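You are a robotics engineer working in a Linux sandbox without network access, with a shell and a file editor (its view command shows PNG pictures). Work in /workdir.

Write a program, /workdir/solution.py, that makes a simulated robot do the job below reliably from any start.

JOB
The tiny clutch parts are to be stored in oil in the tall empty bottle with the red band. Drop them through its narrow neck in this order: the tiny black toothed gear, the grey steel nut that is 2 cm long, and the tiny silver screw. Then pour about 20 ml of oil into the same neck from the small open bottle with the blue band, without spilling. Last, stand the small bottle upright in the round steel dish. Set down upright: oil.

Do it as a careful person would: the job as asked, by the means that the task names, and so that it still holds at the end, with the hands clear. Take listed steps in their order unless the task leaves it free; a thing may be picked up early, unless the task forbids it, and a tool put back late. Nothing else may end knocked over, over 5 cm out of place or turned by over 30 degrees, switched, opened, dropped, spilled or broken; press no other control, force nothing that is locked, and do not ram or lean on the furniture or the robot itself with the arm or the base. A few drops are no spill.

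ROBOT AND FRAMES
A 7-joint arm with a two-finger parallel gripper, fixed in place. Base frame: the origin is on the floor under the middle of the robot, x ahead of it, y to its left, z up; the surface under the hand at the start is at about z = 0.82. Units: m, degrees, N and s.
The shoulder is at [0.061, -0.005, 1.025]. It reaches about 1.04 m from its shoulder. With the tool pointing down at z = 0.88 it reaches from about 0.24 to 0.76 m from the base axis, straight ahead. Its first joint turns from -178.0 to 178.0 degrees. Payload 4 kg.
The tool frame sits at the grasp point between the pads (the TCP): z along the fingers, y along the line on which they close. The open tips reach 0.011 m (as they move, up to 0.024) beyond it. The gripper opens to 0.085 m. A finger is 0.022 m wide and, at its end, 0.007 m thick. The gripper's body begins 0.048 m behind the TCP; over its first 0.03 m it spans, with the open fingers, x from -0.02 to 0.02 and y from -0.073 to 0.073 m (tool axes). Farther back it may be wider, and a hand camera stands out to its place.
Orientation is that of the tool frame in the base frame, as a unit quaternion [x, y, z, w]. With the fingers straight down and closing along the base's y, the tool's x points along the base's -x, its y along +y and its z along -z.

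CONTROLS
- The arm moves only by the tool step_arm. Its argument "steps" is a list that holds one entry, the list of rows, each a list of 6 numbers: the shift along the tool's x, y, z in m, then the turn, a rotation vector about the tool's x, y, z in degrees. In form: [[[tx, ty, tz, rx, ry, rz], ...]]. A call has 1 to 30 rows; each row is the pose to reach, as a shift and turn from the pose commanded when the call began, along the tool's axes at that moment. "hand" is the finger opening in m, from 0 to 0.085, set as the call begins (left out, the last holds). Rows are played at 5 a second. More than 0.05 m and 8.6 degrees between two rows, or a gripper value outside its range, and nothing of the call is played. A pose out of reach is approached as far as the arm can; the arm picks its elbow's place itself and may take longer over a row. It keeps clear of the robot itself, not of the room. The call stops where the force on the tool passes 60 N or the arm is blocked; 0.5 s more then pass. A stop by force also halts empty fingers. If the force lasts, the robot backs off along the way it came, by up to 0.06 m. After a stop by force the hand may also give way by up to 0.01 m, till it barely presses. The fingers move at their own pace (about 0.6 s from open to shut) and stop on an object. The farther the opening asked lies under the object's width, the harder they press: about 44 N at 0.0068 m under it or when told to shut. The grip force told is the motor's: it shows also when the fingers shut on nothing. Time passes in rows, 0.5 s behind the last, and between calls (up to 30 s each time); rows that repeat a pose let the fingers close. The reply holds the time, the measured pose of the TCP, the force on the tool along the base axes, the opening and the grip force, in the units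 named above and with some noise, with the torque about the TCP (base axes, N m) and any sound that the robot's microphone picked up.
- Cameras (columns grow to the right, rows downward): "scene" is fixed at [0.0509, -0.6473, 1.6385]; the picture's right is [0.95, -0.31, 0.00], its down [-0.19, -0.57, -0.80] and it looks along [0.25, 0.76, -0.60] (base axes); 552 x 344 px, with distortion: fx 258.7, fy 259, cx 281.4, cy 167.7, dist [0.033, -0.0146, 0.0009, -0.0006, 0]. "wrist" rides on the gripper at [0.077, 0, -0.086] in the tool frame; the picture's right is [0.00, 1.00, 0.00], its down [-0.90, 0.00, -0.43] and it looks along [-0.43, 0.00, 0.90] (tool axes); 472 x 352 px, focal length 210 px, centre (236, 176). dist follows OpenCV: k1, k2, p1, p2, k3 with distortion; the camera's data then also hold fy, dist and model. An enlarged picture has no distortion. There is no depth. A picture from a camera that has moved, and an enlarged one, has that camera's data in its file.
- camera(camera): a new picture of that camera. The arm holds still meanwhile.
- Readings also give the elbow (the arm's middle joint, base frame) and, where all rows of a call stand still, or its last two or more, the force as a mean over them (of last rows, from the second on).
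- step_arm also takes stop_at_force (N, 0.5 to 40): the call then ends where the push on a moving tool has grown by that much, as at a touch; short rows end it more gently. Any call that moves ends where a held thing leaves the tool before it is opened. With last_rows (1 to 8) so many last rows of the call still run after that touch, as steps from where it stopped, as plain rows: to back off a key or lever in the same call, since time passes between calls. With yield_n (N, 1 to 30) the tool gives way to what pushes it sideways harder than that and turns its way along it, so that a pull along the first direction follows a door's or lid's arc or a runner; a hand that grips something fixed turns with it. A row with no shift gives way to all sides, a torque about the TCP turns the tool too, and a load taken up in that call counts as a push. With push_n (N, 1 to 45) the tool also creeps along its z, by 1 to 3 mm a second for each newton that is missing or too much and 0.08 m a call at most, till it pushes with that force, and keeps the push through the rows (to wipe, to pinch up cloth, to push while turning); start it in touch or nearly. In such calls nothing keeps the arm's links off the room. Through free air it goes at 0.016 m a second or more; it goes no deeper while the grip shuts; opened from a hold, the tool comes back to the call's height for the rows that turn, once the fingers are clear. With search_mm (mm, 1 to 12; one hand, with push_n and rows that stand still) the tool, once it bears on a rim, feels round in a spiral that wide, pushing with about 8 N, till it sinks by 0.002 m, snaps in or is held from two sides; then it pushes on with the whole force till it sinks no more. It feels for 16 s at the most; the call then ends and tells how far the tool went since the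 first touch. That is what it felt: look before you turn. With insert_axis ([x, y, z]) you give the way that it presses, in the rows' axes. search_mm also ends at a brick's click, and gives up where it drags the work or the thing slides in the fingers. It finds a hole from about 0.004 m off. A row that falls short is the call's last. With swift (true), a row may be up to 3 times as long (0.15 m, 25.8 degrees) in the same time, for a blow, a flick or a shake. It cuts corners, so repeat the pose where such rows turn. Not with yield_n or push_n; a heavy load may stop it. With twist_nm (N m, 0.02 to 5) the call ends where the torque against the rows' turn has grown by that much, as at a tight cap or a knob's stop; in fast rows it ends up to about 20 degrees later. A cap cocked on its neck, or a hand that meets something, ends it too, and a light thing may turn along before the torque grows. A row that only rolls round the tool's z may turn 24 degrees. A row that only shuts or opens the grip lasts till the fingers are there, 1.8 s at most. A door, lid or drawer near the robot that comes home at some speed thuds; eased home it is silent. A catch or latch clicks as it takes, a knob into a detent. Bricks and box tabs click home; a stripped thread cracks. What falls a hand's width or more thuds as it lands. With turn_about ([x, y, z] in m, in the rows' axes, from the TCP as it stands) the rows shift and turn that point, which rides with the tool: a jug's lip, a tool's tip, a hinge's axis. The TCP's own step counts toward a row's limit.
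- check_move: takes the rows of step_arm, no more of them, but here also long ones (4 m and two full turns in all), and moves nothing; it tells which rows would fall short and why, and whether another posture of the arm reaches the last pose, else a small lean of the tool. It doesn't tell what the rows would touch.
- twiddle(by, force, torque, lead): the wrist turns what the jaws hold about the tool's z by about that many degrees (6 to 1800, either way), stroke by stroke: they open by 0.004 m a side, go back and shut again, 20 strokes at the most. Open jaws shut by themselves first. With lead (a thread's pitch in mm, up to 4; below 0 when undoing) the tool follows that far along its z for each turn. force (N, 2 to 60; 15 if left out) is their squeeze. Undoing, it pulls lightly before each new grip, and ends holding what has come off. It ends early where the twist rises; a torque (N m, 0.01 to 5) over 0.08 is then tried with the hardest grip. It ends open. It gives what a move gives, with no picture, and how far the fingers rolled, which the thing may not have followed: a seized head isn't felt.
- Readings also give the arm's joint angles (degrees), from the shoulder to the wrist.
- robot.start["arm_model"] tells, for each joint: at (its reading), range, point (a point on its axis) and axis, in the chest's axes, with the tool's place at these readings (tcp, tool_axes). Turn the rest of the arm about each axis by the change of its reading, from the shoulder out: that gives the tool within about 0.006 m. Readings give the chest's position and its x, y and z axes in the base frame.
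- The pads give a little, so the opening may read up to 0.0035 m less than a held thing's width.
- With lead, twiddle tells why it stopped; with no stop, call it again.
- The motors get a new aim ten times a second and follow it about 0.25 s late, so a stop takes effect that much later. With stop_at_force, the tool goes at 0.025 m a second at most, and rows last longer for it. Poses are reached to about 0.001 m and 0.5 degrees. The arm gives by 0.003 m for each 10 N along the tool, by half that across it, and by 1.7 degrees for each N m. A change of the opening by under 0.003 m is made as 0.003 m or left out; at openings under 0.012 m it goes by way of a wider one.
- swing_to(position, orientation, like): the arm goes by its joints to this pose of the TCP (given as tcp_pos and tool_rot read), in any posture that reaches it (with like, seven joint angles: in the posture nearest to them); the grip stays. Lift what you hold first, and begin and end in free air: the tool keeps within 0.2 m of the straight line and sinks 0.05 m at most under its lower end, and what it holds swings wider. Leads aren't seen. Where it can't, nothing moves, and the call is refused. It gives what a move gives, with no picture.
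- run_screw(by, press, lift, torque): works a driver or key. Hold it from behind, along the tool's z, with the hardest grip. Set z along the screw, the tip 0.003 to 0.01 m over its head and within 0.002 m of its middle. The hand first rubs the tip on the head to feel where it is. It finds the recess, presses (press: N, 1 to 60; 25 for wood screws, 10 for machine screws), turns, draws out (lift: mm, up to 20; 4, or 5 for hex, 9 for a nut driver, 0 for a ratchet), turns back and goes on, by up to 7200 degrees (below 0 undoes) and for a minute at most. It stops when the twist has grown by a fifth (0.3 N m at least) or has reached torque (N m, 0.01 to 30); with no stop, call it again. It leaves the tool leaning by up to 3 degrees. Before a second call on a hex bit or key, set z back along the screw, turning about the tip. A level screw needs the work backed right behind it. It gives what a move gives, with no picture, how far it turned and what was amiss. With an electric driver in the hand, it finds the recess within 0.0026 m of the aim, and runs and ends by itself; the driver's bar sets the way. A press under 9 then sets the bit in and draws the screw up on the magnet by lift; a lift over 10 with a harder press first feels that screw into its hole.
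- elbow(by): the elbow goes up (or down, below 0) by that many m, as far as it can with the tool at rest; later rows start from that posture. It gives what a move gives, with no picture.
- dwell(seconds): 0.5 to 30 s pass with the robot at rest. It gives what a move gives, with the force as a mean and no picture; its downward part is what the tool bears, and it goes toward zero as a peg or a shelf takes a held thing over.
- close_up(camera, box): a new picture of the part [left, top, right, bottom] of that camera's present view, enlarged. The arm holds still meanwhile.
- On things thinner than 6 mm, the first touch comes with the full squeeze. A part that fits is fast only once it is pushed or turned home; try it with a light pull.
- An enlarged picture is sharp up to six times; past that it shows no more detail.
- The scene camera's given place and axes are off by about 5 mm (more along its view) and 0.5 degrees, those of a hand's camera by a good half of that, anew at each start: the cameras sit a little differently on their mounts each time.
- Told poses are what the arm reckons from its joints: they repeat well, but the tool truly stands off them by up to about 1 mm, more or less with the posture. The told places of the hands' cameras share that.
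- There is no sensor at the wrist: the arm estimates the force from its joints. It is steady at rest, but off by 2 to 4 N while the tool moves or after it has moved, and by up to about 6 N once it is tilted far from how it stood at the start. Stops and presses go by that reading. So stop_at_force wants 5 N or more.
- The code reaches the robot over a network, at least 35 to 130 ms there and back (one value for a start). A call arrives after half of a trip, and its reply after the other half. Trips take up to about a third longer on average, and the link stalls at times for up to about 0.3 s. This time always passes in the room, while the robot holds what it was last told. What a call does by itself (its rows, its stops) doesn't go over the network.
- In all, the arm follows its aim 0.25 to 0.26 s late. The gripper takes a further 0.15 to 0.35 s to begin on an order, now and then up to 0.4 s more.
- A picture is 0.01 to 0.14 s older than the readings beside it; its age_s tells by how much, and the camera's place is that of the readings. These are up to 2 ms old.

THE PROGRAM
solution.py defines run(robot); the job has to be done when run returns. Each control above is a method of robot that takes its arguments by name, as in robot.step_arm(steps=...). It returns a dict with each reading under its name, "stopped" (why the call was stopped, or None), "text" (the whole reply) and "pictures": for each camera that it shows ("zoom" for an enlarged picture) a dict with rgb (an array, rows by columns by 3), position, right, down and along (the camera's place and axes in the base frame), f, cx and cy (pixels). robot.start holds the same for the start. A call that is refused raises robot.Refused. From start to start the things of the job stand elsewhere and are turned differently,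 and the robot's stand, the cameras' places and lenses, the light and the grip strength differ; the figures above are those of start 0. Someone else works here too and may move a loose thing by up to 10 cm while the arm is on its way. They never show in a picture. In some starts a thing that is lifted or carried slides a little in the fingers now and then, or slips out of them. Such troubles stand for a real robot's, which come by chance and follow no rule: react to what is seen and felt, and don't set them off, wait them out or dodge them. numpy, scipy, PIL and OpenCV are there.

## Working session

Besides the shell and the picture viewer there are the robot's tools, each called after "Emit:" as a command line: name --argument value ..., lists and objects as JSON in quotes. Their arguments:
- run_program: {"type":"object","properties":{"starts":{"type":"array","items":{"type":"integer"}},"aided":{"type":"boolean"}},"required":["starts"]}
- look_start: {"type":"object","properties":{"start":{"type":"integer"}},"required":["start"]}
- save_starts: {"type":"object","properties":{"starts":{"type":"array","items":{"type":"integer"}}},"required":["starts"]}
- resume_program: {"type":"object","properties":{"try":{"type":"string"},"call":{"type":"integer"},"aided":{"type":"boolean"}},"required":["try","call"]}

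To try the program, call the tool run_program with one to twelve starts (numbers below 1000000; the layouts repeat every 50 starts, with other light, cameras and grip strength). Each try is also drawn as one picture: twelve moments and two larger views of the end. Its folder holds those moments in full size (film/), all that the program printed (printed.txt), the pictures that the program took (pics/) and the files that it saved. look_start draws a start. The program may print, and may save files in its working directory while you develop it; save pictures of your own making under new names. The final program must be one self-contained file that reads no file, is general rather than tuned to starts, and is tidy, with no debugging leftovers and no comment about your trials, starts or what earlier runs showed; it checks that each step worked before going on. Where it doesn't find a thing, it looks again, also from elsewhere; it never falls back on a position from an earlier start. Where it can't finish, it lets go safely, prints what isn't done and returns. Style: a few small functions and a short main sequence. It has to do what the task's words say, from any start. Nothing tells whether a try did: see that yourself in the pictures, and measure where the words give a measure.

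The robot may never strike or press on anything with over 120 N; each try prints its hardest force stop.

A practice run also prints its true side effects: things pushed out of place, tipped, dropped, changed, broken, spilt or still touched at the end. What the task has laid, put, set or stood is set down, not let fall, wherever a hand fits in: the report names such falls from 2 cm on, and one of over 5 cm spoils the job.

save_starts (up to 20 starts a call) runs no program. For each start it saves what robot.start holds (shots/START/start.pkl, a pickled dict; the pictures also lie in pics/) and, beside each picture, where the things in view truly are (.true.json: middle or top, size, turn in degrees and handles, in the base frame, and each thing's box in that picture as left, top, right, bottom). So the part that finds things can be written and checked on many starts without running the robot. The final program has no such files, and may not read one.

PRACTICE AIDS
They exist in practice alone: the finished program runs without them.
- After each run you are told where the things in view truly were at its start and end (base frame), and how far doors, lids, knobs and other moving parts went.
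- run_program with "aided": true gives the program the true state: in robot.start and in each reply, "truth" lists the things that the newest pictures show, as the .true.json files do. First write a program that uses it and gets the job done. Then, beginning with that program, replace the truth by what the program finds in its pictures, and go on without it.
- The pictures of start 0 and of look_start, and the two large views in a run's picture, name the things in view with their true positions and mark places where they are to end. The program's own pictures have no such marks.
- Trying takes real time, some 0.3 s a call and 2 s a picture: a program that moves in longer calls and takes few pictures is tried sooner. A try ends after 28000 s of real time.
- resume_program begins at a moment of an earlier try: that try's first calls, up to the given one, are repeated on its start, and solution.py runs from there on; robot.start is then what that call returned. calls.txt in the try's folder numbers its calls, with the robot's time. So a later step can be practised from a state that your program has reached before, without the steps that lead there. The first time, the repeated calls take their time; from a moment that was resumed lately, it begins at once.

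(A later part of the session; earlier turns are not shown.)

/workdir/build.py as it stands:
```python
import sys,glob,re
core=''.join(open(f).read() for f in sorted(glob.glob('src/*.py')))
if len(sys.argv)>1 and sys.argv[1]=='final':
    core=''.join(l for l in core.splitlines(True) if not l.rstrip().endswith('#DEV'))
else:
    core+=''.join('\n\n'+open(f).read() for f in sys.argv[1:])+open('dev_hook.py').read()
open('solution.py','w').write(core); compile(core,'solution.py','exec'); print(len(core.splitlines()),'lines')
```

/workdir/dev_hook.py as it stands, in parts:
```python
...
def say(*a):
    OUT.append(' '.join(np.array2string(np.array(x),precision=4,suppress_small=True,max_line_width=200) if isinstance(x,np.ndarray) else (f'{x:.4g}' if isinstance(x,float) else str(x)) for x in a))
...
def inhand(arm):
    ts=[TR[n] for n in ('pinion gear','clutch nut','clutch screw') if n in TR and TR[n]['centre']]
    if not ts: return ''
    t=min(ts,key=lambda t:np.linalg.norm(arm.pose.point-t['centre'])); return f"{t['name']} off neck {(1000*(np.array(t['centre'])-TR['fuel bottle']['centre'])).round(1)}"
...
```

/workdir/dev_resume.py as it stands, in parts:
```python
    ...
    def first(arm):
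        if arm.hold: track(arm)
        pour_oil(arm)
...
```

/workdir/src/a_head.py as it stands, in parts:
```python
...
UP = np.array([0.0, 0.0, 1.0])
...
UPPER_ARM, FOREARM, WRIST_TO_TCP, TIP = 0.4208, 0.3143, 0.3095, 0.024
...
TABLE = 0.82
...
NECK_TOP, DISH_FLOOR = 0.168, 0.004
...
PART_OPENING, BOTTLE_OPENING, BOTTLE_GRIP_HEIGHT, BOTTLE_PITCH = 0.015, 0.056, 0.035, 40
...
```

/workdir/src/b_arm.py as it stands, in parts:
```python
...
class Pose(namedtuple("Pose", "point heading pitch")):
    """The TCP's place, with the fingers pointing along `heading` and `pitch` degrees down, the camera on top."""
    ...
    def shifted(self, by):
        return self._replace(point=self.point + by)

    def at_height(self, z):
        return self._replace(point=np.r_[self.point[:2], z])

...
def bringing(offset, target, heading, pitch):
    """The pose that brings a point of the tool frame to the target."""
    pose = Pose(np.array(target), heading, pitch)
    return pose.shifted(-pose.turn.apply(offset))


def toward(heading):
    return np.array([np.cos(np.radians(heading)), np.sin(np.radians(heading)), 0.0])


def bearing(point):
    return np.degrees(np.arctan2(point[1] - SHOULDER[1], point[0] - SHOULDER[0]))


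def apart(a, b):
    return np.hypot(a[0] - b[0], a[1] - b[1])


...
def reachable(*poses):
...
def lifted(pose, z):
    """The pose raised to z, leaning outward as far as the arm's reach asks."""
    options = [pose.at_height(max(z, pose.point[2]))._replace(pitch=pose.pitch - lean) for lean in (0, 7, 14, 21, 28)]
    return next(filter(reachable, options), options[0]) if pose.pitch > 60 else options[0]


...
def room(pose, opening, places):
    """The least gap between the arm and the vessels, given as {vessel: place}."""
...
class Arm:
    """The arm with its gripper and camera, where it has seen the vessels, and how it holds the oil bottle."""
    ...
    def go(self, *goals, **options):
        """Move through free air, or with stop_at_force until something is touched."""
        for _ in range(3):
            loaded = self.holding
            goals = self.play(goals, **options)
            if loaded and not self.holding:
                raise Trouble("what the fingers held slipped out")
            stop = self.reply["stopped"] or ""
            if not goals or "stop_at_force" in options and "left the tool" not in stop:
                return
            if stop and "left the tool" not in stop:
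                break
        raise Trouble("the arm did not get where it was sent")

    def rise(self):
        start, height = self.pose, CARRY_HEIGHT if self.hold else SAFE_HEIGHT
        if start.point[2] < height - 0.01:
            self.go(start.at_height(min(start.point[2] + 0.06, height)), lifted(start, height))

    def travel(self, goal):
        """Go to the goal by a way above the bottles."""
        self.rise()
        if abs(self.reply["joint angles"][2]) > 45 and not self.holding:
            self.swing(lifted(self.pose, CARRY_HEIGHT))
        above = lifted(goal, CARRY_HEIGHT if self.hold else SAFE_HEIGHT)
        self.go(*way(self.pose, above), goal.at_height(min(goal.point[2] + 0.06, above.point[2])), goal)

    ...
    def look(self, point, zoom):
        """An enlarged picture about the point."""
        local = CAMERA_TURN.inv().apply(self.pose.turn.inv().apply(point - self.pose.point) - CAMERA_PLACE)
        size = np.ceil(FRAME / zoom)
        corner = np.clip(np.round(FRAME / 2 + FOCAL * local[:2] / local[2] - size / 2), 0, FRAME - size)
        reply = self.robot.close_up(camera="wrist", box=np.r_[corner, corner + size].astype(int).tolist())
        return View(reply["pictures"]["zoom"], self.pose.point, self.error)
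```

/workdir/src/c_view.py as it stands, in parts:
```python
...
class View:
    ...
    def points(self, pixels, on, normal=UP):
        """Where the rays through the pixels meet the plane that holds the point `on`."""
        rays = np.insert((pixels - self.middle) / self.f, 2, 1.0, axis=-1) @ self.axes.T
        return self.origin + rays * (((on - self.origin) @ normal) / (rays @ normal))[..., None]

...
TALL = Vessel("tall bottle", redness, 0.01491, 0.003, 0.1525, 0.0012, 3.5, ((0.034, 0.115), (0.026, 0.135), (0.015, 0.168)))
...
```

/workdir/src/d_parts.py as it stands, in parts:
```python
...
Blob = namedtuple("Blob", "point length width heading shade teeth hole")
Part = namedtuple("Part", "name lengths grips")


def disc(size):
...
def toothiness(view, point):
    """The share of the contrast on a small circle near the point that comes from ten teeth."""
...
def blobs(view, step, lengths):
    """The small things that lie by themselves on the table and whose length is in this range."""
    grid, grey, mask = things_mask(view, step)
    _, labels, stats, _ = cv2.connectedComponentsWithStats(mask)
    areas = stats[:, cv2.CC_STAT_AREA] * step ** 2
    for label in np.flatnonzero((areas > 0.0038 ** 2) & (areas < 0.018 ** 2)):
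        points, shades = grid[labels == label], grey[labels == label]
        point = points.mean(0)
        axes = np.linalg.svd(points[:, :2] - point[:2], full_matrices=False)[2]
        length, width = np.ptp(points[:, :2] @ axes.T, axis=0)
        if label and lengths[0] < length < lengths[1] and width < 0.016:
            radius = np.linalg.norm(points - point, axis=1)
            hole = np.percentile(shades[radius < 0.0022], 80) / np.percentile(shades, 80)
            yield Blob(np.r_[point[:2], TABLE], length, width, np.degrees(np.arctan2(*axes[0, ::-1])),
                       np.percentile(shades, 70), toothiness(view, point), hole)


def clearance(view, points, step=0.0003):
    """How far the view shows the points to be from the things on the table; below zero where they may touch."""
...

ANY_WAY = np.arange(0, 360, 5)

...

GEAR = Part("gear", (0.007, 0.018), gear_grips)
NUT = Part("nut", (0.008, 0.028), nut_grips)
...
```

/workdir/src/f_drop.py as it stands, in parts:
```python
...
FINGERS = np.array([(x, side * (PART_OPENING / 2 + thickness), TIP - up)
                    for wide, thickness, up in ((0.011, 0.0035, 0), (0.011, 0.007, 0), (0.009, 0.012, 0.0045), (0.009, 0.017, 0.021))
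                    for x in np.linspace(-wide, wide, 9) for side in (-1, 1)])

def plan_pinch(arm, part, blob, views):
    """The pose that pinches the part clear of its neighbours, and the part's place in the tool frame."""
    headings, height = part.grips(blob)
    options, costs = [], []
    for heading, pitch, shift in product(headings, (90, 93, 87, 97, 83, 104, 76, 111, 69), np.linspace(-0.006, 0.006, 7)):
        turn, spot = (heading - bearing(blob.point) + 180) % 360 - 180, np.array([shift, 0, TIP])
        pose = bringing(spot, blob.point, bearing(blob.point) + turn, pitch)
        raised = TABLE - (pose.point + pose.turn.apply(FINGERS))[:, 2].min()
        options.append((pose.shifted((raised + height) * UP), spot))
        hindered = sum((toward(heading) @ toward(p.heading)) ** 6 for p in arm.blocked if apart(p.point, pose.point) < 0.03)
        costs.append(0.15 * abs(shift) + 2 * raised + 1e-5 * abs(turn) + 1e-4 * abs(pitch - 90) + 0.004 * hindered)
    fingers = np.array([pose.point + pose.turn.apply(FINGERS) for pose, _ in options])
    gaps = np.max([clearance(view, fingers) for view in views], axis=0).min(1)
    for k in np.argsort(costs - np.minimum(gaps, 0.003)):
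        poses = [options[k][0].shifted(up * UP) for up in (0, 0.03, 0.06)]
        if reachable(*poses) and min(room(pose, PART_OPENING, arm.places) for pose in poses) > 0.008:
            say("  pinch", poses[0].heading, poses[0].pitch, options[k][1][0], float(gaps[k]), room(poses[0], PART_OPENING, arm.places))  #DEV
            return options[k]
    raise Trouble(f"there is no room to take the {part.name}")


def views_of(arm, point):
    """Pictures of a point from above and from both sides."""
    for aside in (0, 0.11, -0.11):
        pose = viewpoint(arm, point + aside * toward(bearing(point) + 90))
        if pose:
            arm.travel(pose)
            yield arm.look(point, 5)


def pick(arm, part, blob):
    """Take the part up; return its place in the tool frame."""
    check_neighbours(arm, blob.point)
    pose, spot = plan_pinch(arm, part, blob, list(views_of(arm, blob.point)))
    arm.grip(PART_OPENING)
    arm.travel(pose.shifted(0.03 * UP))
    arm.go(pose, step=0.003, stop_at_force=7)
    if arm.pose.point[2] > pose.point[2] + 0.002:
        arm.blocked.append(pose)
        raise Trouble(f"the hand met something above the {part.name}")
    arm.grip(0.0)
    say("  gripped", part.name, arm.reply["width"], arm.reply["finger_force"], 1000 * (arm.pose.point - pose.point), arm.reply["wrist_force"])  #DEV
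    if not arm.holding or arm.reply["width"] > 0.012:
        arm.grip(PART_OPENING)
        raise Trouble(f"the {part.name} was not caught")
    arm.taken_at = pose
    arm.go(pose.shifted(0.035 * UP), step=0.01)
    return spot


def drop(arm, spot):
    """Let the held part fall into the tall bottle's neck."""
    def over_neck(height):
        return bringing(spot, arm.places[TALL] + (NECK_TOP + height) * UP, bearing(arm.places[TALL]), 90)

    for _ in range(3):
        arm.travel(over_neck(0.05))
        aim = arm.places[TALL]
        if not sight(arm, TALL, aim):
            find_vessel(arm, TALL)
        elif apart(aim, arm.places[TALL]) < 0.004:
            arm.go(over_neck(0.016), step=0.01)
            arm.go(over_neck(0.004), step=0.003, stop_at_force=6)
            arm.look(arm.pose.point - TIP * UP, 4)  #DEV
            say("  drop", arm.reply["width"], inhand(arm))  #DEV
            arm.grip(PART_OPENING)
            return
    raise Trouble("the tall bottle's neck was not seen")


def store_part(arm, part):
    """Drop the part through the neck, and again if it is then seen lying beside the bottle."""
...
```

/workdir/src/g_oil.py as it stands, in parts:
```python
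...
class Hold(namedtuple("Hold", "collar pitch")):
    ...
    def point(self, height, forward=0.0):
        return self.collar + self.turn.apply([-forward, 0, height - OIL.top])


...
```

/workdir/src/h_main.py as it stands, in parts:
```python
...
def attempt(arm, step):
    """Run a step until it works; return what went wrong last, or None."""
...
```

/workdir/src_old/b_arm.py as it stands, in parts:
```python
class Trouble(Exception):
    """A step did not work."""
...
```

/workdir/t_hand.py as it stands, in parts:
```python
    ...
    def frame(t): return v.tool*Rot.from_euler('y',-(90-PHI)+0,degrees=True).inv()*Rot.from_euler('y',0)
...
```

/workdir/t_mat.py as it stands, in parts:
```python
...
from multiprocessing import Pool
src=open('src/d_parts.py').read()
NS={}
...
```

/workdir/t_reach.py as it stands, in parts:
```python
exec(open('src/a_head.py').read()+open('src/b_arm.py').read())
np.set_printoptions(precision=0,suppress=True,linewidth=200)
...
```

```bash
cd /workdir && python - <<'E'
import re
def sub(f,a,b):
    s=open(f).read(); assert s.count(a)==1,(f,a,s.count(a)); open(f,'w').write(s.replace(a,b))
f='src/d_parts.py'
sub(f,'''Part = namedtuple("Part", "name lengths grips")
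''','''Part = namedtuple("Part", "name lengths grips")
Grip = namedtuple("Grip", "point heading height cost")
''')
sub(f,'''    """The small things that lie by themselves on the table and whose length is in this range."""''',
'''    """The small things of such lengths that lie by themselves on the table, each heading toward its thinner end."""''')
sub(f,'''        length, width = np.ptp(points[:, :2] @ axes.T, axis=0)
''','''        spread = (points - point)[:, :2] @ axes.T
        length, width = np.ptp(spread, axis=0)
        heading = np.degrees(np.arctan2(*axes[0, ::-1])) + 180 * (spread[:, 0].max() < length / 2)
''')
sub(f,'''            yield Blob(np.r_[point[:2], TABLE], length, width, np.degrees(np.arctan2(*axes[0, ::-1])),
                       np.percentile(shades, 70), toothiness(view, point), hole)
''','''            yield Blob(np.r_[point[:2], TABLE], length, width, heading, np.percentile(shades, 70),
                       toothiness(view, point), hole)
''')
s=open(f).read()
a=s.index('ANY_WAY = '); b=s.index('GEAR = Part')
s=s[:a]+'''def grips(blob, height, turns=range(0, 360, 5), back=0.0, cost=0.0):
    """Ways to pinch a blob `back` behind its middle, with the finger tips at this height above the table."""
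    return [Grip(blob.point - back * toward(blob.heading), blob.heading + turn, height, cost) for turn in turns]


def gear_grips(blob):
    """The grips for the gear lying flat or on its side; None if the blob is something else."""
    if blob.width > 0.0075 and blob.length < 0.0115 and blob.teeth > 0.4:
        return grips(blob, 0.003)
    if blob.width > 0.0075 and blob.length < 0.014 and blob.shade < 0.9:
        return grips(blob, 0.001)


def nut_grips(blob):
    """The grips for the nut standing, or lying: then by its thick end, which is to go through the neck first."""
    if blob.length < 0.0135 and blob.width > 0.0085 and blob.teeth < 0.3 and blob.hole > 0.7 and blob.shade > 0.9:
        return grips(blob, 0.0055)
    if 0.018 < blob.length and 0.008 < blob.width < 0.0135 and blob.shade < 1.5:
        return grips(blob, 0.001, (0, 180), back=0.0035)


def screw_grips(blob):
    """The grips for the screw lying, best by its sides, or standing on its head."""
    if 0.0075 < blob.length < 0.011 and 0.0045 < blob.width < 0.0072 and blob.shade > 1.15:
        return grips(blob, -0.0008, (0, 180)) + grips(blob, -0.0008, (90, 270), cost=0.01)
    if blob.length < 0.0065 and blob.width > 0.0045 and blob.shade > 1.5:
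        return grips(blob, -0.0008)


'''+s[b:]
open(f,'w').write(s)

f='src/f_drop.py'
s=open(f).read()
a=s.index('def plan_pinch'); b=s.index('def views_of')
s=s[:a]+'''def plan_pinch(arm, part, blob, views):
    """The pose that pinches the part clear of its neighbours, and the part's place in the tool frame."""
    options, costs, outward = [], [], bearing(blob.point)
    for grip, lean, shift in product(part.grips(blob), (0, 3, -3, 7, -7, 14, -14, 21, -21), np.linspace(-0.006, 0.006, 7)):
        turn, spot = (grip.heading - outward + 180) % 360 - 180, np.array([shift, 0, TIP])
        pose = bringing(spot, grip.point, outward + turn, 90 + lean)
        raised = TABLE - (pose.point + pose.turn.apply(FINGERS))[:, 2].min()
        options.append((pose.shifted((raised + grip.height) * UP), spot))
        blocked = sum((toward(pose.heading) @ toward(p.heading)) ** 6 for p in arm.blocked if apart(p.point, pose.point) < 0.03)
        costs.append(grip.cost + 0.15 * abs(shift) + 2 * raised + 1e-5 * abs(turn) + 1e-4 * abs(lean) + 0.004 * blocked)
    fingers = np.array([pose.point + pose.turn.apply(FINGERS) for pose, _ in options])
    gaps = np.max([clearance(view, fingers) for view in views], axis=0).min(1)
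    for k in np.argsort(costs - np.minimum(gaps, 0.003)):
        poses = [options[k][0].shifted(up * UP) for up in (0, 0.03, 0.06)]
        if gaps[k] > -0.001 and reachable(*poses) and min(room(pose, PART_OPENING, arm.places) for pose in poses) > 0.008:
            say("  pinch", poses[0].heading, poses[0].pitch, options[k][1][0], float(gaps[k]), room(poses[0], PART_OPENING, arm.places))  #DEV
            return options[k]
    raise Trouble(f"there is no room to take the {part.name}")


'''+s[b:]
open(f,'w').write(s)
sub(f,"    arm.travel(pose.shifted(0.03 * UP))\n","    arm.travel(pose.shifted(0.06 * UP))\n")
sub(f,'''    """Let the held part fall into the tall bottle's neck."""''','''    """Let the held part fall into the tall bottle's neck, and feel that it does not lie on the rim."""''')
sub(f,"    for _ in range(3):\n        arm.travel(over_neck(0.05))","    for _ in range(5):\n        arm.travel(over_neck(0.05))")
sub(f,'''            arm.grip(PART_OPENING)
            return
    raise Trouble("the tall bottle's neck was not seen")''','''            arm.grip(PART_OPENING)
            arm.grip(0.0)
            if not arm.holding:
                return
            say("  trouble: on the rim", arm.reply["width"])  #DEV
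            spot = spot - [np.copysign(0.0045, spot[0]), 0, 0]
    raise Trouble("the part does not go through the tall bottle's neck")''')
f='src/b_arm.py'
sub(f,"self.go(start.at_height(min(start.point[2] + 0.06, height)), lifted(start, height))","self.go(lifted(start, min(start.point[2] + 0.06, height)), lifted(start, height))")
sub(f,"goal.at_height(min(goal.point[2] + 0.06, above.point[2])), goal)","lifted(goal, min(goal.point[2] + 0.06, above.point[2])), goal)")
E
grep -n "lifted" src/*.py
```

```text
src/b_arm.py:83:def lifted(pose, z):
src/b_arm.py:142:        self.play([lifted(self.pose, CARRY_HEIGHT)])
src/b_arm.py:182:            self.go(lifted(start, min(start.point[2] + 0.06, height)), lifted(start, height))
src/b_arm.py:188:            self.swing(lifted(self.pose, CARRY_HEIGHT))
src/b_arm.py:189:        above = lifted(goal, CARRY_HEIGHT if self.hold else SAFE_HEIGHT)
src/b_arm.py:190:        self.go(*way(self.pose, above), lifted(goal, min(goal.point[2] + 0.06, above.point[2])), goal)
src/e_find.py:90:        arm.go(lifted(Pose(place - back * toward(heading), heading, 90), TABLE + height))
```

```bash
cd /workdir && cat > dev_nut.py <<'E'
_drop=drop; _pick=pick; _S={}
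def pick(arm,part,blob):
    _S['lying']=blob.length>0.018; return _pick(arm,part,blob)
def drop(arm,spot):
    if _S['lying'] or _S.get('n',0)>4:
        if _S['centre']: spot=spot+arm.taken_at.turn.inv().apply(0.0050*toward(_S['h'])); say('CENTRED')
        _drop(arm,spot); arm.go(arm.pose.shifted(0.04*UP)); arm.look(arm.places[TALL]+NECK_TOP*UP,4); say('after',inhand(arm)); return
    _S['n']=_S.get('n',0)+1
    p=arm.taken_at.point.copy(); p[0]-=0.13
    if apart(p,arm.places[TALL])<0.09: p[1]+=0.12*np.sign(p[1]-arm.places[TALL][1])
    arm.travel(Pose(p,bearing(p),90).at_height(TABLE+0.07))
    back=Rot.from_quat(arm.reply['tool_rot']).inv(); d=back.apply(0.03*toward(bearing(p)+20))
    arm.reply=arm.robot.step_arm(steps=[[[*(d*i),0,0,0] for i in (0.5,1,1.5,2,2)]],hand=PART_OPENING); say('FALL',p)
    raise Trouble('let fall')
_plan=plan_pinch
def plan_pinch(arm,part,blob,views):
    _S['h']=blob.heading; return _plan(arm,part,blob,views)
def dev_main(robot):
    arm=Arm(robot); _S['centre']=int(round(robot.start['tcp_pos'][0]*1e4))%2; attempt(arm,survey)
    say('RESULT',attempt(arm,lambda arm: store_part(arm,NUT)))
E
python build.py dev_nut.py
```

```text
988 lines
```

Emit:
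run_program --starts '[100,101,103,104,106,107,108,109,110,114]' --aided true

```text
start 100: the program ran to its end; ended at 1624 s after 1077 calls; force stops 0; side effects: none; picture: runs/029_start100/film.png
truly, at the start (base frame, m): fuel bottle middle [0.377, -0.053, 0.904], turned -76.0 degrees; shock oil bottle middle [0.348, 0.44, 0.864], turned 131.0 degrees; steel parts dish middle [0.549, -0.203, 0.832], turned -93.0 degrees
truly, at the end (base frame, m): fuel bottle middle [0.377, -0.053, 0.904], turned -76.0 degrees; clutch nut middle [0.577, 0.174, 0.824], turned -52.0 degrees; shock oil bottle middle [0.348, 0.44, 0.864], turned 131.0 degrees; steel parts dish middle [0.549, -0.203, 0.832], turned -93.0 degrees; shop rag middle [0.663, -0.567, 0.823], its own corners [[0.558, -0.469, 0.823], [0.563, -0.666, 0.823], [0.761, -0.662, 0.824], [0.757, -0.465, 0.823]], 100% lying open
truly, parts that move: front belt pulley turns from 0 (shut) to 360 (open) degrees: 1.4 at the start, 1.4 to 1.4 on the way, 1.4 at the end; front left suspension arm turns from 0 (shut) to 4 (open) degrees: -0 at the start, -0 to -0 on the way, -0 at the end; rear belt pulley turns from 0 (shut) to 360 (open) degrees: 1.9 at the start, 1.9 to 1.9 on the way, 1.9 at the end; rear left suspension arm turns from 0 (shut) to 4 (open) degrees: -0 at the start, -0 to -0 on the way, -0 at the end; brake lever turns from 0 (shut) to 25 (open) degrees: -0 at the start, -0 to -0 on the way, -0 at the end; bench scale tare button slides from 0 (shut) to 2 (open) mm: -0 at the start, -0 to -0 on the way, -0 at the end; tank lid turns from 0 (shut) to 85 (open) degrees: -0 at the start, -0 to -0 on the way, -0 at the end; front left steering knuckle turns from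 -18 (shut) to 18 (open) degrees: -0 at the start, -0 to -0 on the way, -0 at the end

start 101: the program ran to its end; ended at 1610 s after 917 calls; force stops 0; side effects: clutch nut on the floor; picture: runs/029_start101/film.png
truly, at the start (base frame, m): fuel bottle middle [0.443, 0.119, 0.904], turned -106.0 degrees; shock oil bottle middle [0.557, 0.176, 0.864], turned -123.0 degrees; steel parts dish middle [0.594, -0.172, 0.832], turned -23.0 degrees
truly, at the end (base frame, m): fuel bottle middle [0.443, 0.119, 0.904], turned -106.0 degrees; shock oil bottle middle [0.557, 0.176, 0.864], turned -123.0 degrees; steel parts dish middle [0.594, -0.172, 0.832], turned -23.0 degrees; shop rag middle [0.713, -0.617, 0.823], its own corners [[0.608, -0.519, 0.823], [0.613, -0.716, 0.823], [0.811, -0.712, 0.824], [0.807, -0.515, 0.823]], 100% lying open
truly, parts that move: front left suspension arm turns from 0 (shut) to 4 (open) degrees: -0 at the start, -0 to -0 on the way, -0 at the end; front belt pulley turns from 0 (shut) to 360 (open) degrees: 1.4 at the start, 1.4 to 1.4 on the way, 1.4 at the end; tank lid turns from 0 (shut) to 85 (open) degrees: -0 at the start, -0 to -0 on the way, -0 at the end; rear belt pulley turns from 0 (shut) to 360 (open) degrees: 1.9 at the start, 1.9 to 1.9 on the way, 1.9 at the end; front right suspension arm turns from 0 (shut) to 4 (open) degrees: -0 at the start, -0 to -0 on the way, -0 at the end; rear left suspension arm turns from 0 (shut) to 4 (open) degrees: -0 at the start, -0 to -0 on the way, -0 at the end; front right steering knuckle turns from -18 (shut) to 18 (open) degrees: -0 at the start, -0 to -0 on the way, -0 at the end; front left steering knuckle turns from -18 (shut) to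 18 (open) degrees: -0 at the start, -0 to -0 on the way, -0 at the end

start 103: the program ran to its end; ended at 1340 s after 756 calls; force stops 0; side effects: clutch nut on the floor; picture: runs/029_start103/film.png
truly, at the start (base frame, m): fuel bottle middle [0.473, 0.177, 0.904], turned -148.0 degrees; shock oil bottle middle [0.385, 0.199, 0.864], turned -162.0 degrees; steel parts dish middle [0.612, -0.254, 0.832], turned 69.0 degrees; front foam wheel middle [0.666, 0.223, 0.85], turned -57.0 degrees
truly, at the end (base frame, m): fuel bottle middle [0.473, 0.177, 0.904], turned -148.0 degrees; shock oil bottle middle [0.385, 0.199, 0.864], turned -162.0 degrees; steel parts dish middle [0.612, -0.254, 0.832], turned 69.0 degrees
truly, parts that move: front left suspension arm turns from 0 (shut) to 4 (open) degrees: -0 at the start, -0 to -0 on the way, -0 at the end; front belt pulley turns from 0 (shut) to 360 (open) degrees: 1.4 at the start, 1.4 to 1.4 on the way, 1.4 at the end; tank lid turns from 0 (shut) to 85 (open) degrees: -0 at the start, -0 to -0 on the way, -0 at the end; front right suspension arm turns from 0 (shut) to 4 (open) degrees: -0 at the start, -0 to -0 on the way, -0 at the end; rear belt pulley turns from 0 (shut) to 360 (open) degrees: 1.9 at the start, 1.9 to 1.9 on the way, 1.9 at the end; bench scale tare button slides from 0 (shut) to 2 (open) mm: -0 at the start, -0 to -0 on the way, -0 at the end; rear left suspension arm turns from 0 (shut) to 4 (open) degrees: -0 at the start, -0 to -0 on the way, -0 at the end; front right steering knuckle turns from -18 (shut) to 18 (open) degrees: -0 at the start, -0 to -0 on the way, -0 at the end

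start 104: the program ran to its end; ended at 1464 s after 888 calls; force stops 0; side effects: clutch nut on the floor; picture: runs/029_start104/film.png
truly, at the start (base frame, m): fuel bottle middle [0.379, 0.013, 0.904], turned 23.0 degrees; shock oil bottle middle [0.455, 0.346, 0.864], turned 51.0 degrees; steel parts dish middle [0.601, -0.233, 0.832], turned -113.0 degrees
truly, at the end (base frame, m): fuel bottle middle [0.379, 0.013, 0.904], turned 23.0 degrees; shock oil bottle middle [0.455, 0.346, 0.864], turned 51.0 degrees; steel parts dish middle [0.601, -0.233, 0.832], turned -113.0 degrees
truly, parts that move: front belt pulley turns from 0 (shut) to 360 (open) degrees: 1.4 at the start, 1.4 to 1.4 on the way, 1.4 at the end; front left suspension arm turns from 0 (shut) to 4 (open) degrees: -0 at the start, -0 to -0 on the way, -0 at the end; rear belt pulley turns from 0 (shut) to 360 (open) degrees: 1.9 at the start, 1.9 to 1.9 on the way, 1.9 at the end; front right suspension arm turns from 0 (shut) to 4 (open) degrees: -0 at the start, -0 to -0 on the way, -0 at the end; bench scale tare button slides from 0 (shut) to 2 (open) mm: -0 at the start, -0 to -0 on the way, -0 at the end; rear left suspension arm turns from 0 (shut) to 4 (open) degrees: -0 at the start, -0 to -0 on the way, -0 at the end; tank lid turns from 0 (shut) to 85 (open) degrees: -0 at the start, -0 to -0 on the way, -0 at the end; sanding arm turns from 0 (shut) to 18 (open) degrees: -0 at the start, -0 to -0 on the way, -0 at the end

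start 106: the program ran to its end; ended at 1180 s after 639 calls; force stops 0; side effects: none; picture: runs/029_start106/film.png
truly, at the start (base frame, m): fuel bottle middle [0.447, 0.177, 0.904], turned 81.0 degrees; shock oil bottle middle [0.41, 0.099, 0.864], turned 120.0 degrees; steel parts dish middle [0.516, -0.362, 0.832], turned 13.0 degrees; front foam wheel middle [0.566, 0.223, 0.85], turned -57.0 degrees; front left suspension arm middle [0.602, 0.239, 0.841], turned to -0.0 degrees (shut 0.0, open 4.0)
truly, at the end (base frame, m): fuel bottle middle [0.447, 0.177, 0.904], turned 81.0 degrees; shock oil bottle middle [0.417, 0.109, 0.864], turned 128.0 degrees; steel parts dish middle [0.516, -0.362, 0.832], turned 13.0 degrees; shop rag middle [0.612, -0.617, 0.823], its own corners [[0.508, -0.519, 0.823], [0.513, -0.716, 0.823], [0.711, -0.712, 0.824], [0.706, -0.515, 0.823]], 100% lying open; bench scale tare button middle [0.644, -0.47, 0.839], slid to -0.0 (shut 0.0, open 0.002); parts brush middle [0.775, -0.585, 0.837], turned -80.0 degrees; degreaser spray middle [0.78, -0.73, 0.932], turned 110.0 degrees; degreaser spray trigger middle [0.79, -0.759, 1.0], turned to -0.0 degrees (shut 0.0, open 20.0); bench scale middle [0.73, -0.415, 0.829], turned -90.0 degrees; tyre warmer dial middle [0.842, -0.517, 0.849], turned to 0.0 degrees (shut 0.0, open 90.0); ultrasonic cleaner start key middle [0.857, -0.71, 0.868], slid to -0.0 (shut 0.0, open 0.002); ultrasonic cleaner lid middle [0.914, -0.67, 0.923], turned to -0.0 degrees (shut 0.0, open 100.0); tyre warmer lid middle [0.911, -0.49, 0.899], turned to -0.0 degrees (shut 0.0, open 100.0); tyre warmer middle [0.91, -0.49, 0.856], turned -90.0 degrees; ultrasonic cleaner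 middle [0.915, -0.67, 0.87], turned -90.0 degrees; sanding arm middle [0.89, -0.344, 0.903], turned to -0.0 degrees (shut 0.0, open 18.0)
truly, parts that move: front left suspension arm turns from 0 (shut) to 4 (open) degrees: -0 at the start, -0 to -0 on the way, -0 at the end; front belt pulley turns from 0 (shut) to 360 (open) degrees: 1.4 at the start, 1.4 to 1.4 on the way, 1.4 at the end; tank lid turns from 0 (shut) to 85 (open) degrees: -0 at the start, -0 to -0 on the way, -0 at the end; front right suspension arm turns from 0 (shut) to 4 (open) degrees: -0 at the start, -0 to -0 on the way, -0 at the end; front right steering knuckle turns from -18 (shut) to 18 (open) degrees: -0 at the start, -0 to -0 on the way, -0 at the end; brake lever turns from 0 (shut) to 25 (open) degrees: -0 at the start, -0 to -0 on the way, -0 at the end; spur gear turns from 0 (shut) to 360 (open) degrees: 1.9 at the start, 1.9 to 1.9 on the way, 1.9 at the end; rear belt pulley turns from 0 (shut) to 360 (open) degrees: 1.9 at the start, 1.9 to 1.9 on the way, 1.9 at the end

start 107: the program ran to its end; ended at 1612 s after 958 calls; force stops 0; side effects: clutch nut on the floor; clutch nut was dropped, not set down; picture: runs/029_start107/film.png
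truly, at the start (base frame, m): fuel bottle middle [0.379, -0.131, 0.904], turned 176.0 degrees; clutch nut middle [0.669, 0.055, 0.83], turned -80.0 degrees; shock oil bottle middle [0.466, -0.111, 0.864], turned 80.0 degrees; steel parts dish middle [0.547, -0.218, 0.832], turned 107.0 degrees
truly, at the end (base frame, m): fuel bottle middle [0.379, -0.131, 0.904], turned 176.0 degrees; shock oil bottle middle [0.466, -0.111, 0.864], turned 80.0 degrees; steel parts dish middle [0.547, -0.218, 0.832], turned 107.0 degrees
truly, parts that move: front left steering knuckle turns from -18 (shut) to 18 (open) degrees: -0 at the start, -0 to -0 on the way, 0 at the end; front belt pulley turns from 0 (shut) to 360 (open) degrees: 1.4 at the start, 1 to 1.4 on the way, 1 at the end; front left tie rod turns from -20 (shut) to 20 (open) degrees: 0 at the start, 0 to 0 on the way, -0 at the end; tank lid turns from 0 (shut) to 85 (open) degrees: -0 at the start, -0 to -0 on the way, -0 at the end; rear belt pulley turns from 0 (shut) to 360 (open) degrees: 1.9 at the start, 1.4 to 1.9 on the way, 1.4 at the end; rear left suspension arm turns from 0 (shut) to 4 (open) degrees: -0 at the start, -0 to -0 on the way, -0 at the end; front left suspension arm turns from 0 (shut) to 4 (open) degrees: -0 at the start, -0 to -0 on the way, -0 at the end; front right suspension arm turns from 0 (shut) to 4 (open) degrees: -0 at the start, -0 to -0 on the way, -0 at the end

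start 108: the program ran to its end; ended at 199 s after 126 calls; force stops 0; side effects: none; picture: runs/029_start108/film.png
truly, at the start (base frame, m): fuel bottle middle [0.492, 0.046, 0.904], turned -161.0 degrees; shock oil bottle middle [0.446, 0.306, 0.864], turned 89.0 degrees; steel parts dish middle [0.541, -0.399, 0.832], turned -62.0 degrees
truly, at the end (base frame, m): pinion gear middle [0.654, 0.039, 0.824], turned -90.0 degrees; fuel bottle middle [0.492, 0.046, 0.904], turned -161.0 degrees; clutch screw middle [0.58, 0.066, 0.822], turned -90.0 degrees; shock oil bottle middle [0.446, 0.306, 0.864], turned 89.0 degrees; steel parts dish middle [0.541, -0.399, 0.832], turned -62.0 degrees; wheel nut middle [0.608, 0.168, 0.85], turned -57.0 degrees; front foam wheel middle [0.616, 0.173, 0.85], turned -57.0 degrees; exhaust coupler middle [0.655, 0.115, 0.833], turned -90.0 degrees; exhaust coupler middle [0.667, 0.1, 0.833], turned -90.0 degrees; front belt pulley middle [0.671, 0.137, 0.842], turned to 1.2 degrees (shut 0.0, open 360.0); exhaust coupler middle [0.681, 0.083, 0.833], turned -90.0 degrees; clutch shoe middle [0.669, 0.022, 0.822], turned -54.0 degrees; clutch shoe middle [0.667, -0.004, 0.822], turned -51.0 degrees; front left suspension arm middle [0.652, 0.189, 0.841], turned to -0.0 degrees (shut 0.0, open 4.0); battery box lid middle [0.718, 0.111, 0.86], turned -57.0 degrees; flywheel middle [0.695, 0.046, 0.826], turned -54.0 degrees
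truly, parts that move: front belt pulley turns from 0 (shut) to 360 (open) degrees: 1.4 at the start, 0.7 to 1.4 on the way, 1.2 at the end; front left suspension arm turns from 0 (shut) to 4 (open) degrees: -0 at the start, -0 to -0 on the way, -0 at the end; tank lid turns from 0 (shut) to 85 (open) degrees: -0 at the start, -0 to -0 on the way, -0 at the end; rear belt pulley turns from 0 (shut) to 360 (open) degrees: 1.9 at the start, 1.6 to 1.9 on the way, 1.6 at the end; front right suspension arm turns from 0 (shut) to 4 (open) degrees: -0 at the start, -0 to -0 on the way, -0 at the end; rear left suspension arm turns from 0 (shut) to 4 (open) degrees: -0 at the start, -0 to -0 on the way, -0 at the end; bench scale tare button slides from 0 (shut) to 2 (open) mm: -0 at the start, -0 to -0 on the way, -0 at the end; front left steering knuckle turns from -18 (shut) to 18 (open) degrees: -0 at the start, -0.2 to -0 on the way, -0.2 at the end

start 109: the program ran to its end; ended at 1300 s after 811 calls; force stops 0; side effects: clutch nut on the floor; clutch nut was dropped, not set down; picture: runs/029_start109/film.png
truly, at the start (base frame, m): fuel bottle middle [0.362, -0.001, 0.904], turned 34.0 degrees; shock oil bottle middle [0.49, 0.172, 0.864], turned -4.0 degrees; steel parts dish middle [0.548, -0.445, 0.832], turned -15.0 degrees
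truly, at the end (base frame, m): fuel bottle middle [0.362, -0.001, 0.904], turned 34.0 degrees; steel parts dish middle [0.548, -0.445, 0.832], turned -15.0 degrees; bench scale tare button middle [0.694, -0.52, 0.839], slid to -0.0 (shut 0.0, open 0.002); bench scale middle [0.78, -0.465, 0.829], turned -90.0 degrees; shop rag middle [0.662, -0.667, 0.823], its own corners [[0.558, -0.569, 0.823], [0.562, -0.766, 0.823], [0.761, -0.762, 0.824], [0.756, -0.565, 0.823]], 100% lying open; parts brush middle [0.825, -0.635, 0.837], turned -80.0 degrees; tyre warmer dial middle [0.892, -0.567, 0.849], turned to 0.0 degrees (shut 0.0, open 90.0); tyre sander switch middle [0.916, -0.425, 0.888], slid to 0.0 (shut 0.0, open 0.012); sanding arm middle [0.94, -0.394, 0.903], turned to -0.0 degrees (shut 0.0, open 18.0); nitro engine middle [0.702, -0.187, 0.865], turned -110.0 degrees; tyre warmer middle [0.96, -0.54, 0.856], turned -90.0 degrees; sander spindle middle [0.965, -0.34, 0.9], turned to 0.0 degrees (shut 0.0, open 360.0); tyre sander middle [0.96, -0.37, 0.875], turned -90.0 degrees; exhaust pipe middle [0.895, -0.211, 0.833], turned -84.0 degrees
truly, parts that move: front belt pulley turns from 0 (shut) to 360 (open) degrees: 1.4 at the start, 1.4 to 2 on the way, 2 at the end; front left suspension arm turns from 0 (shut) to 4 (open) degrees: -0 at the start, -0 to -0 on the way, -0 at the end; tank lid turns from 0 (shut) to 85 (open) degrees: -0 at the start, -0 to -0 on the way, -0 at the end; front right suspension arm turns from 0 (shut) to 4 (open) degrees: -0 at the start, -0 to -0 on the way, -0 at the end; rear belt pulley turns from 0 (shut) to 360 (open) degrees: 1.9 at the start, 1.9 to 2.7 on the way, 2.7 at the end; rear left suspension arm turns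 from 0 (shut) to 4 (open) degrees: -0 at the start, -0 to -0 on the way, -0 at the end; front right steering knuckle turns from -18 (shut) to 18 (open) degrees: -0 at the start, -0 to 0.1 on the way, 0.1 at the end; front left steering knuckle turns from -18 (shut) to 18 (open) degrees: -0 at the start, -0 to 0.1 on the way, 0.1 at the end

start 110: the program ran to its end; ended at 1126 s after 704 calls; force stops 0; side effects: none; picture: runs/029_start110/film.png
truly, at the start (base frame, m): fuel bottle middle [0.401, -0.172, 0.904], turned 14.0 degrees; shock oil bottle middle [0.344, 0.355, 0.864], turned -71.0 degrees; steel parts dish middle [0.58, -0.18, 0.832], turned -90.0 degrees
truly, at the end (base frame, m): pinion gear middle [0.654, 0.089, 0.824], turned -90.0 degrees; fuel bottle middle [0.401, -0.172, 0.904], turned 14.0 degrees; shock oil bottle middle [0.344, 0.355, 0.864], turned -71.0 degrees; steel parts dish middle [0.58, -0.18, 0.832], turned -90.0 degrees; nitro engine middle [0.702, -0.137, 0.865], turned -110.0 degrees; clutch shoe middle [0.667, 0.046, 0.822], turned -51.0 degrees; thrust ring middle [0.692, 0.034, 0.821], turned -90.0 degrees; cup washer middle [0.683, 0.051, 0.821], turned -90.0 degrees; clutch shoe middle [0.669, 0.073, 0.822], turned -54.0 degrees; rear foam wheel middle [0.759, 0.004, 0.85], turned -57.0 degrees; clutch bell middle [0.722, 0.058, 0.833], turned -90.0 degrees; flywheel middle [0.695, 0.097, 0.826], turned -54.0 degrees; rear belt pulley middle [0.767, 0.058, 0.852], turned to 1.9 degrees (shut 0.0, open 360.0); rear left suspension arm middle [0.783, 0.021, 0.839], turned to -0.0 degrees (shut 0.0, open 4.0); exhaust coupler middle [0.667, 0.15, 0.833], turned -90.0 degrees; exhaust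 coupler middle [0.655, 0.165, 0.833], turned -90.0 degrees
truly, parts that move: rear belt pulley turns from 0 (shut) to 360 (open) degrees: 1.9 at the start, 1.9 to 1.9 on the way, 1.9 at the end; front belt pulley turns from 0 (shut) to 360 (open) degrees: 1.4 at the start, 1.4 to 1.4 on the way, 1.4 at the end; rear left suspension arm turns from 0 (shut) to 4 (open) degrees: -0 at the start, -0 to -0 on the way, -0 at the end; brake lever turns from 0 (shut) to 25 (open) degrees: -0 at the start, -0 to -0 on the way, -0 at the end; spur gear turns from 0 (shut) to 360 (open) degrees: 1.9 at the start, 1.9 to 1.9 on the way, 1.9 at the end; tank lid turns from 0 (shut) to 85 (open) degrees: -0 at the start, -0 to -0 on the way, -0 at the end; rear right suspension arm turns from 0 (shut) to 4 (open) degrees: -0 at the start, -0 to -0 on the way, -0 at the end; front left suspension arm turns from 0 (shut) to 4 (open) degrees: -0 at the start, -0 to -0 on the way, -0 at the end

start 114: the program ran to its end; ended at 1249 s after 747 calls; force stops 0; side effects: clutch nut on the floor; clutch nut was dropped, not set down; picture: runs/029_start114/film.png
truly, at the start (base frame, m): fuel bottle middle [0.298, -0.006, 0.904], turned 25.0 degrees; shock oil bottle middle [0.465, 0.199, 0.864], turned -163.0 degrees; steel parts dish middle [0.503, -0.384, 0.832], turned 71.0 degrees
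truly, at the end (base frame, m): pinion gear middle [0.604, 0.038, 0.824], turned -90.0 degrees; fuel bottle middle [0.298, -0.006, 0.904], turned 25.0 degrees; shock oil bottle middle [0.465, 0.199, 0.864], turned -163.0 degrees; steel parts dish middle [0.503, -0.384, 0.832], turned 71.0 degrees; shop rag middle [0.612, -0.667, 0.823], its own corners [[0.508, -0.569, 0.823], [0.512, -0.766, 0.823], [0.711, -0.762, 0.824], [0.706, -0.565, 0.823]], 100% lying open; bench scale middle [0.73, -0.465, 0.829], turned -90.0 degrees
truly, parts that move: front belt pulley turns from 0 (shut) to 360 (open) degrees: 1.4 at the start, 1.4 to 1.4 on the way, 1.4 at the end; front left suspension arm turns from 0 (shut) to 4 (open) degrees: -0 at the start, -0 to -0 on the way, -0 at the end; tank lid turns from 0 (shut) to 85 (open) degrees: -0 at the start, -0 to -0 on the way, -0 at the end; front right suspension arm turns from 0 (shut) to 4 (open) degrees: -0 at the start, -0 to -0 on the way, -0 at the end; rear belt pulley turns from 0 (shut) to 360 (open) degrees: 1.9 at the start, 1.9 to 1.9 on the way, 1.9 at the end; brake lever turns from 0 (shut) to 25 (open) degrees: -0 at the start, -0 to -0 on the way, -0 at the end; front left steering knuckle turns from -18 (shut) to 18 (open) degrees: -0 at the start, -0 to -0 on the way, -0 at the end; front left tie rod turns from -20 (shut) to 20 (open) degrees: 0 at the start, 0 to 0 on the way, 0 at the end
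```

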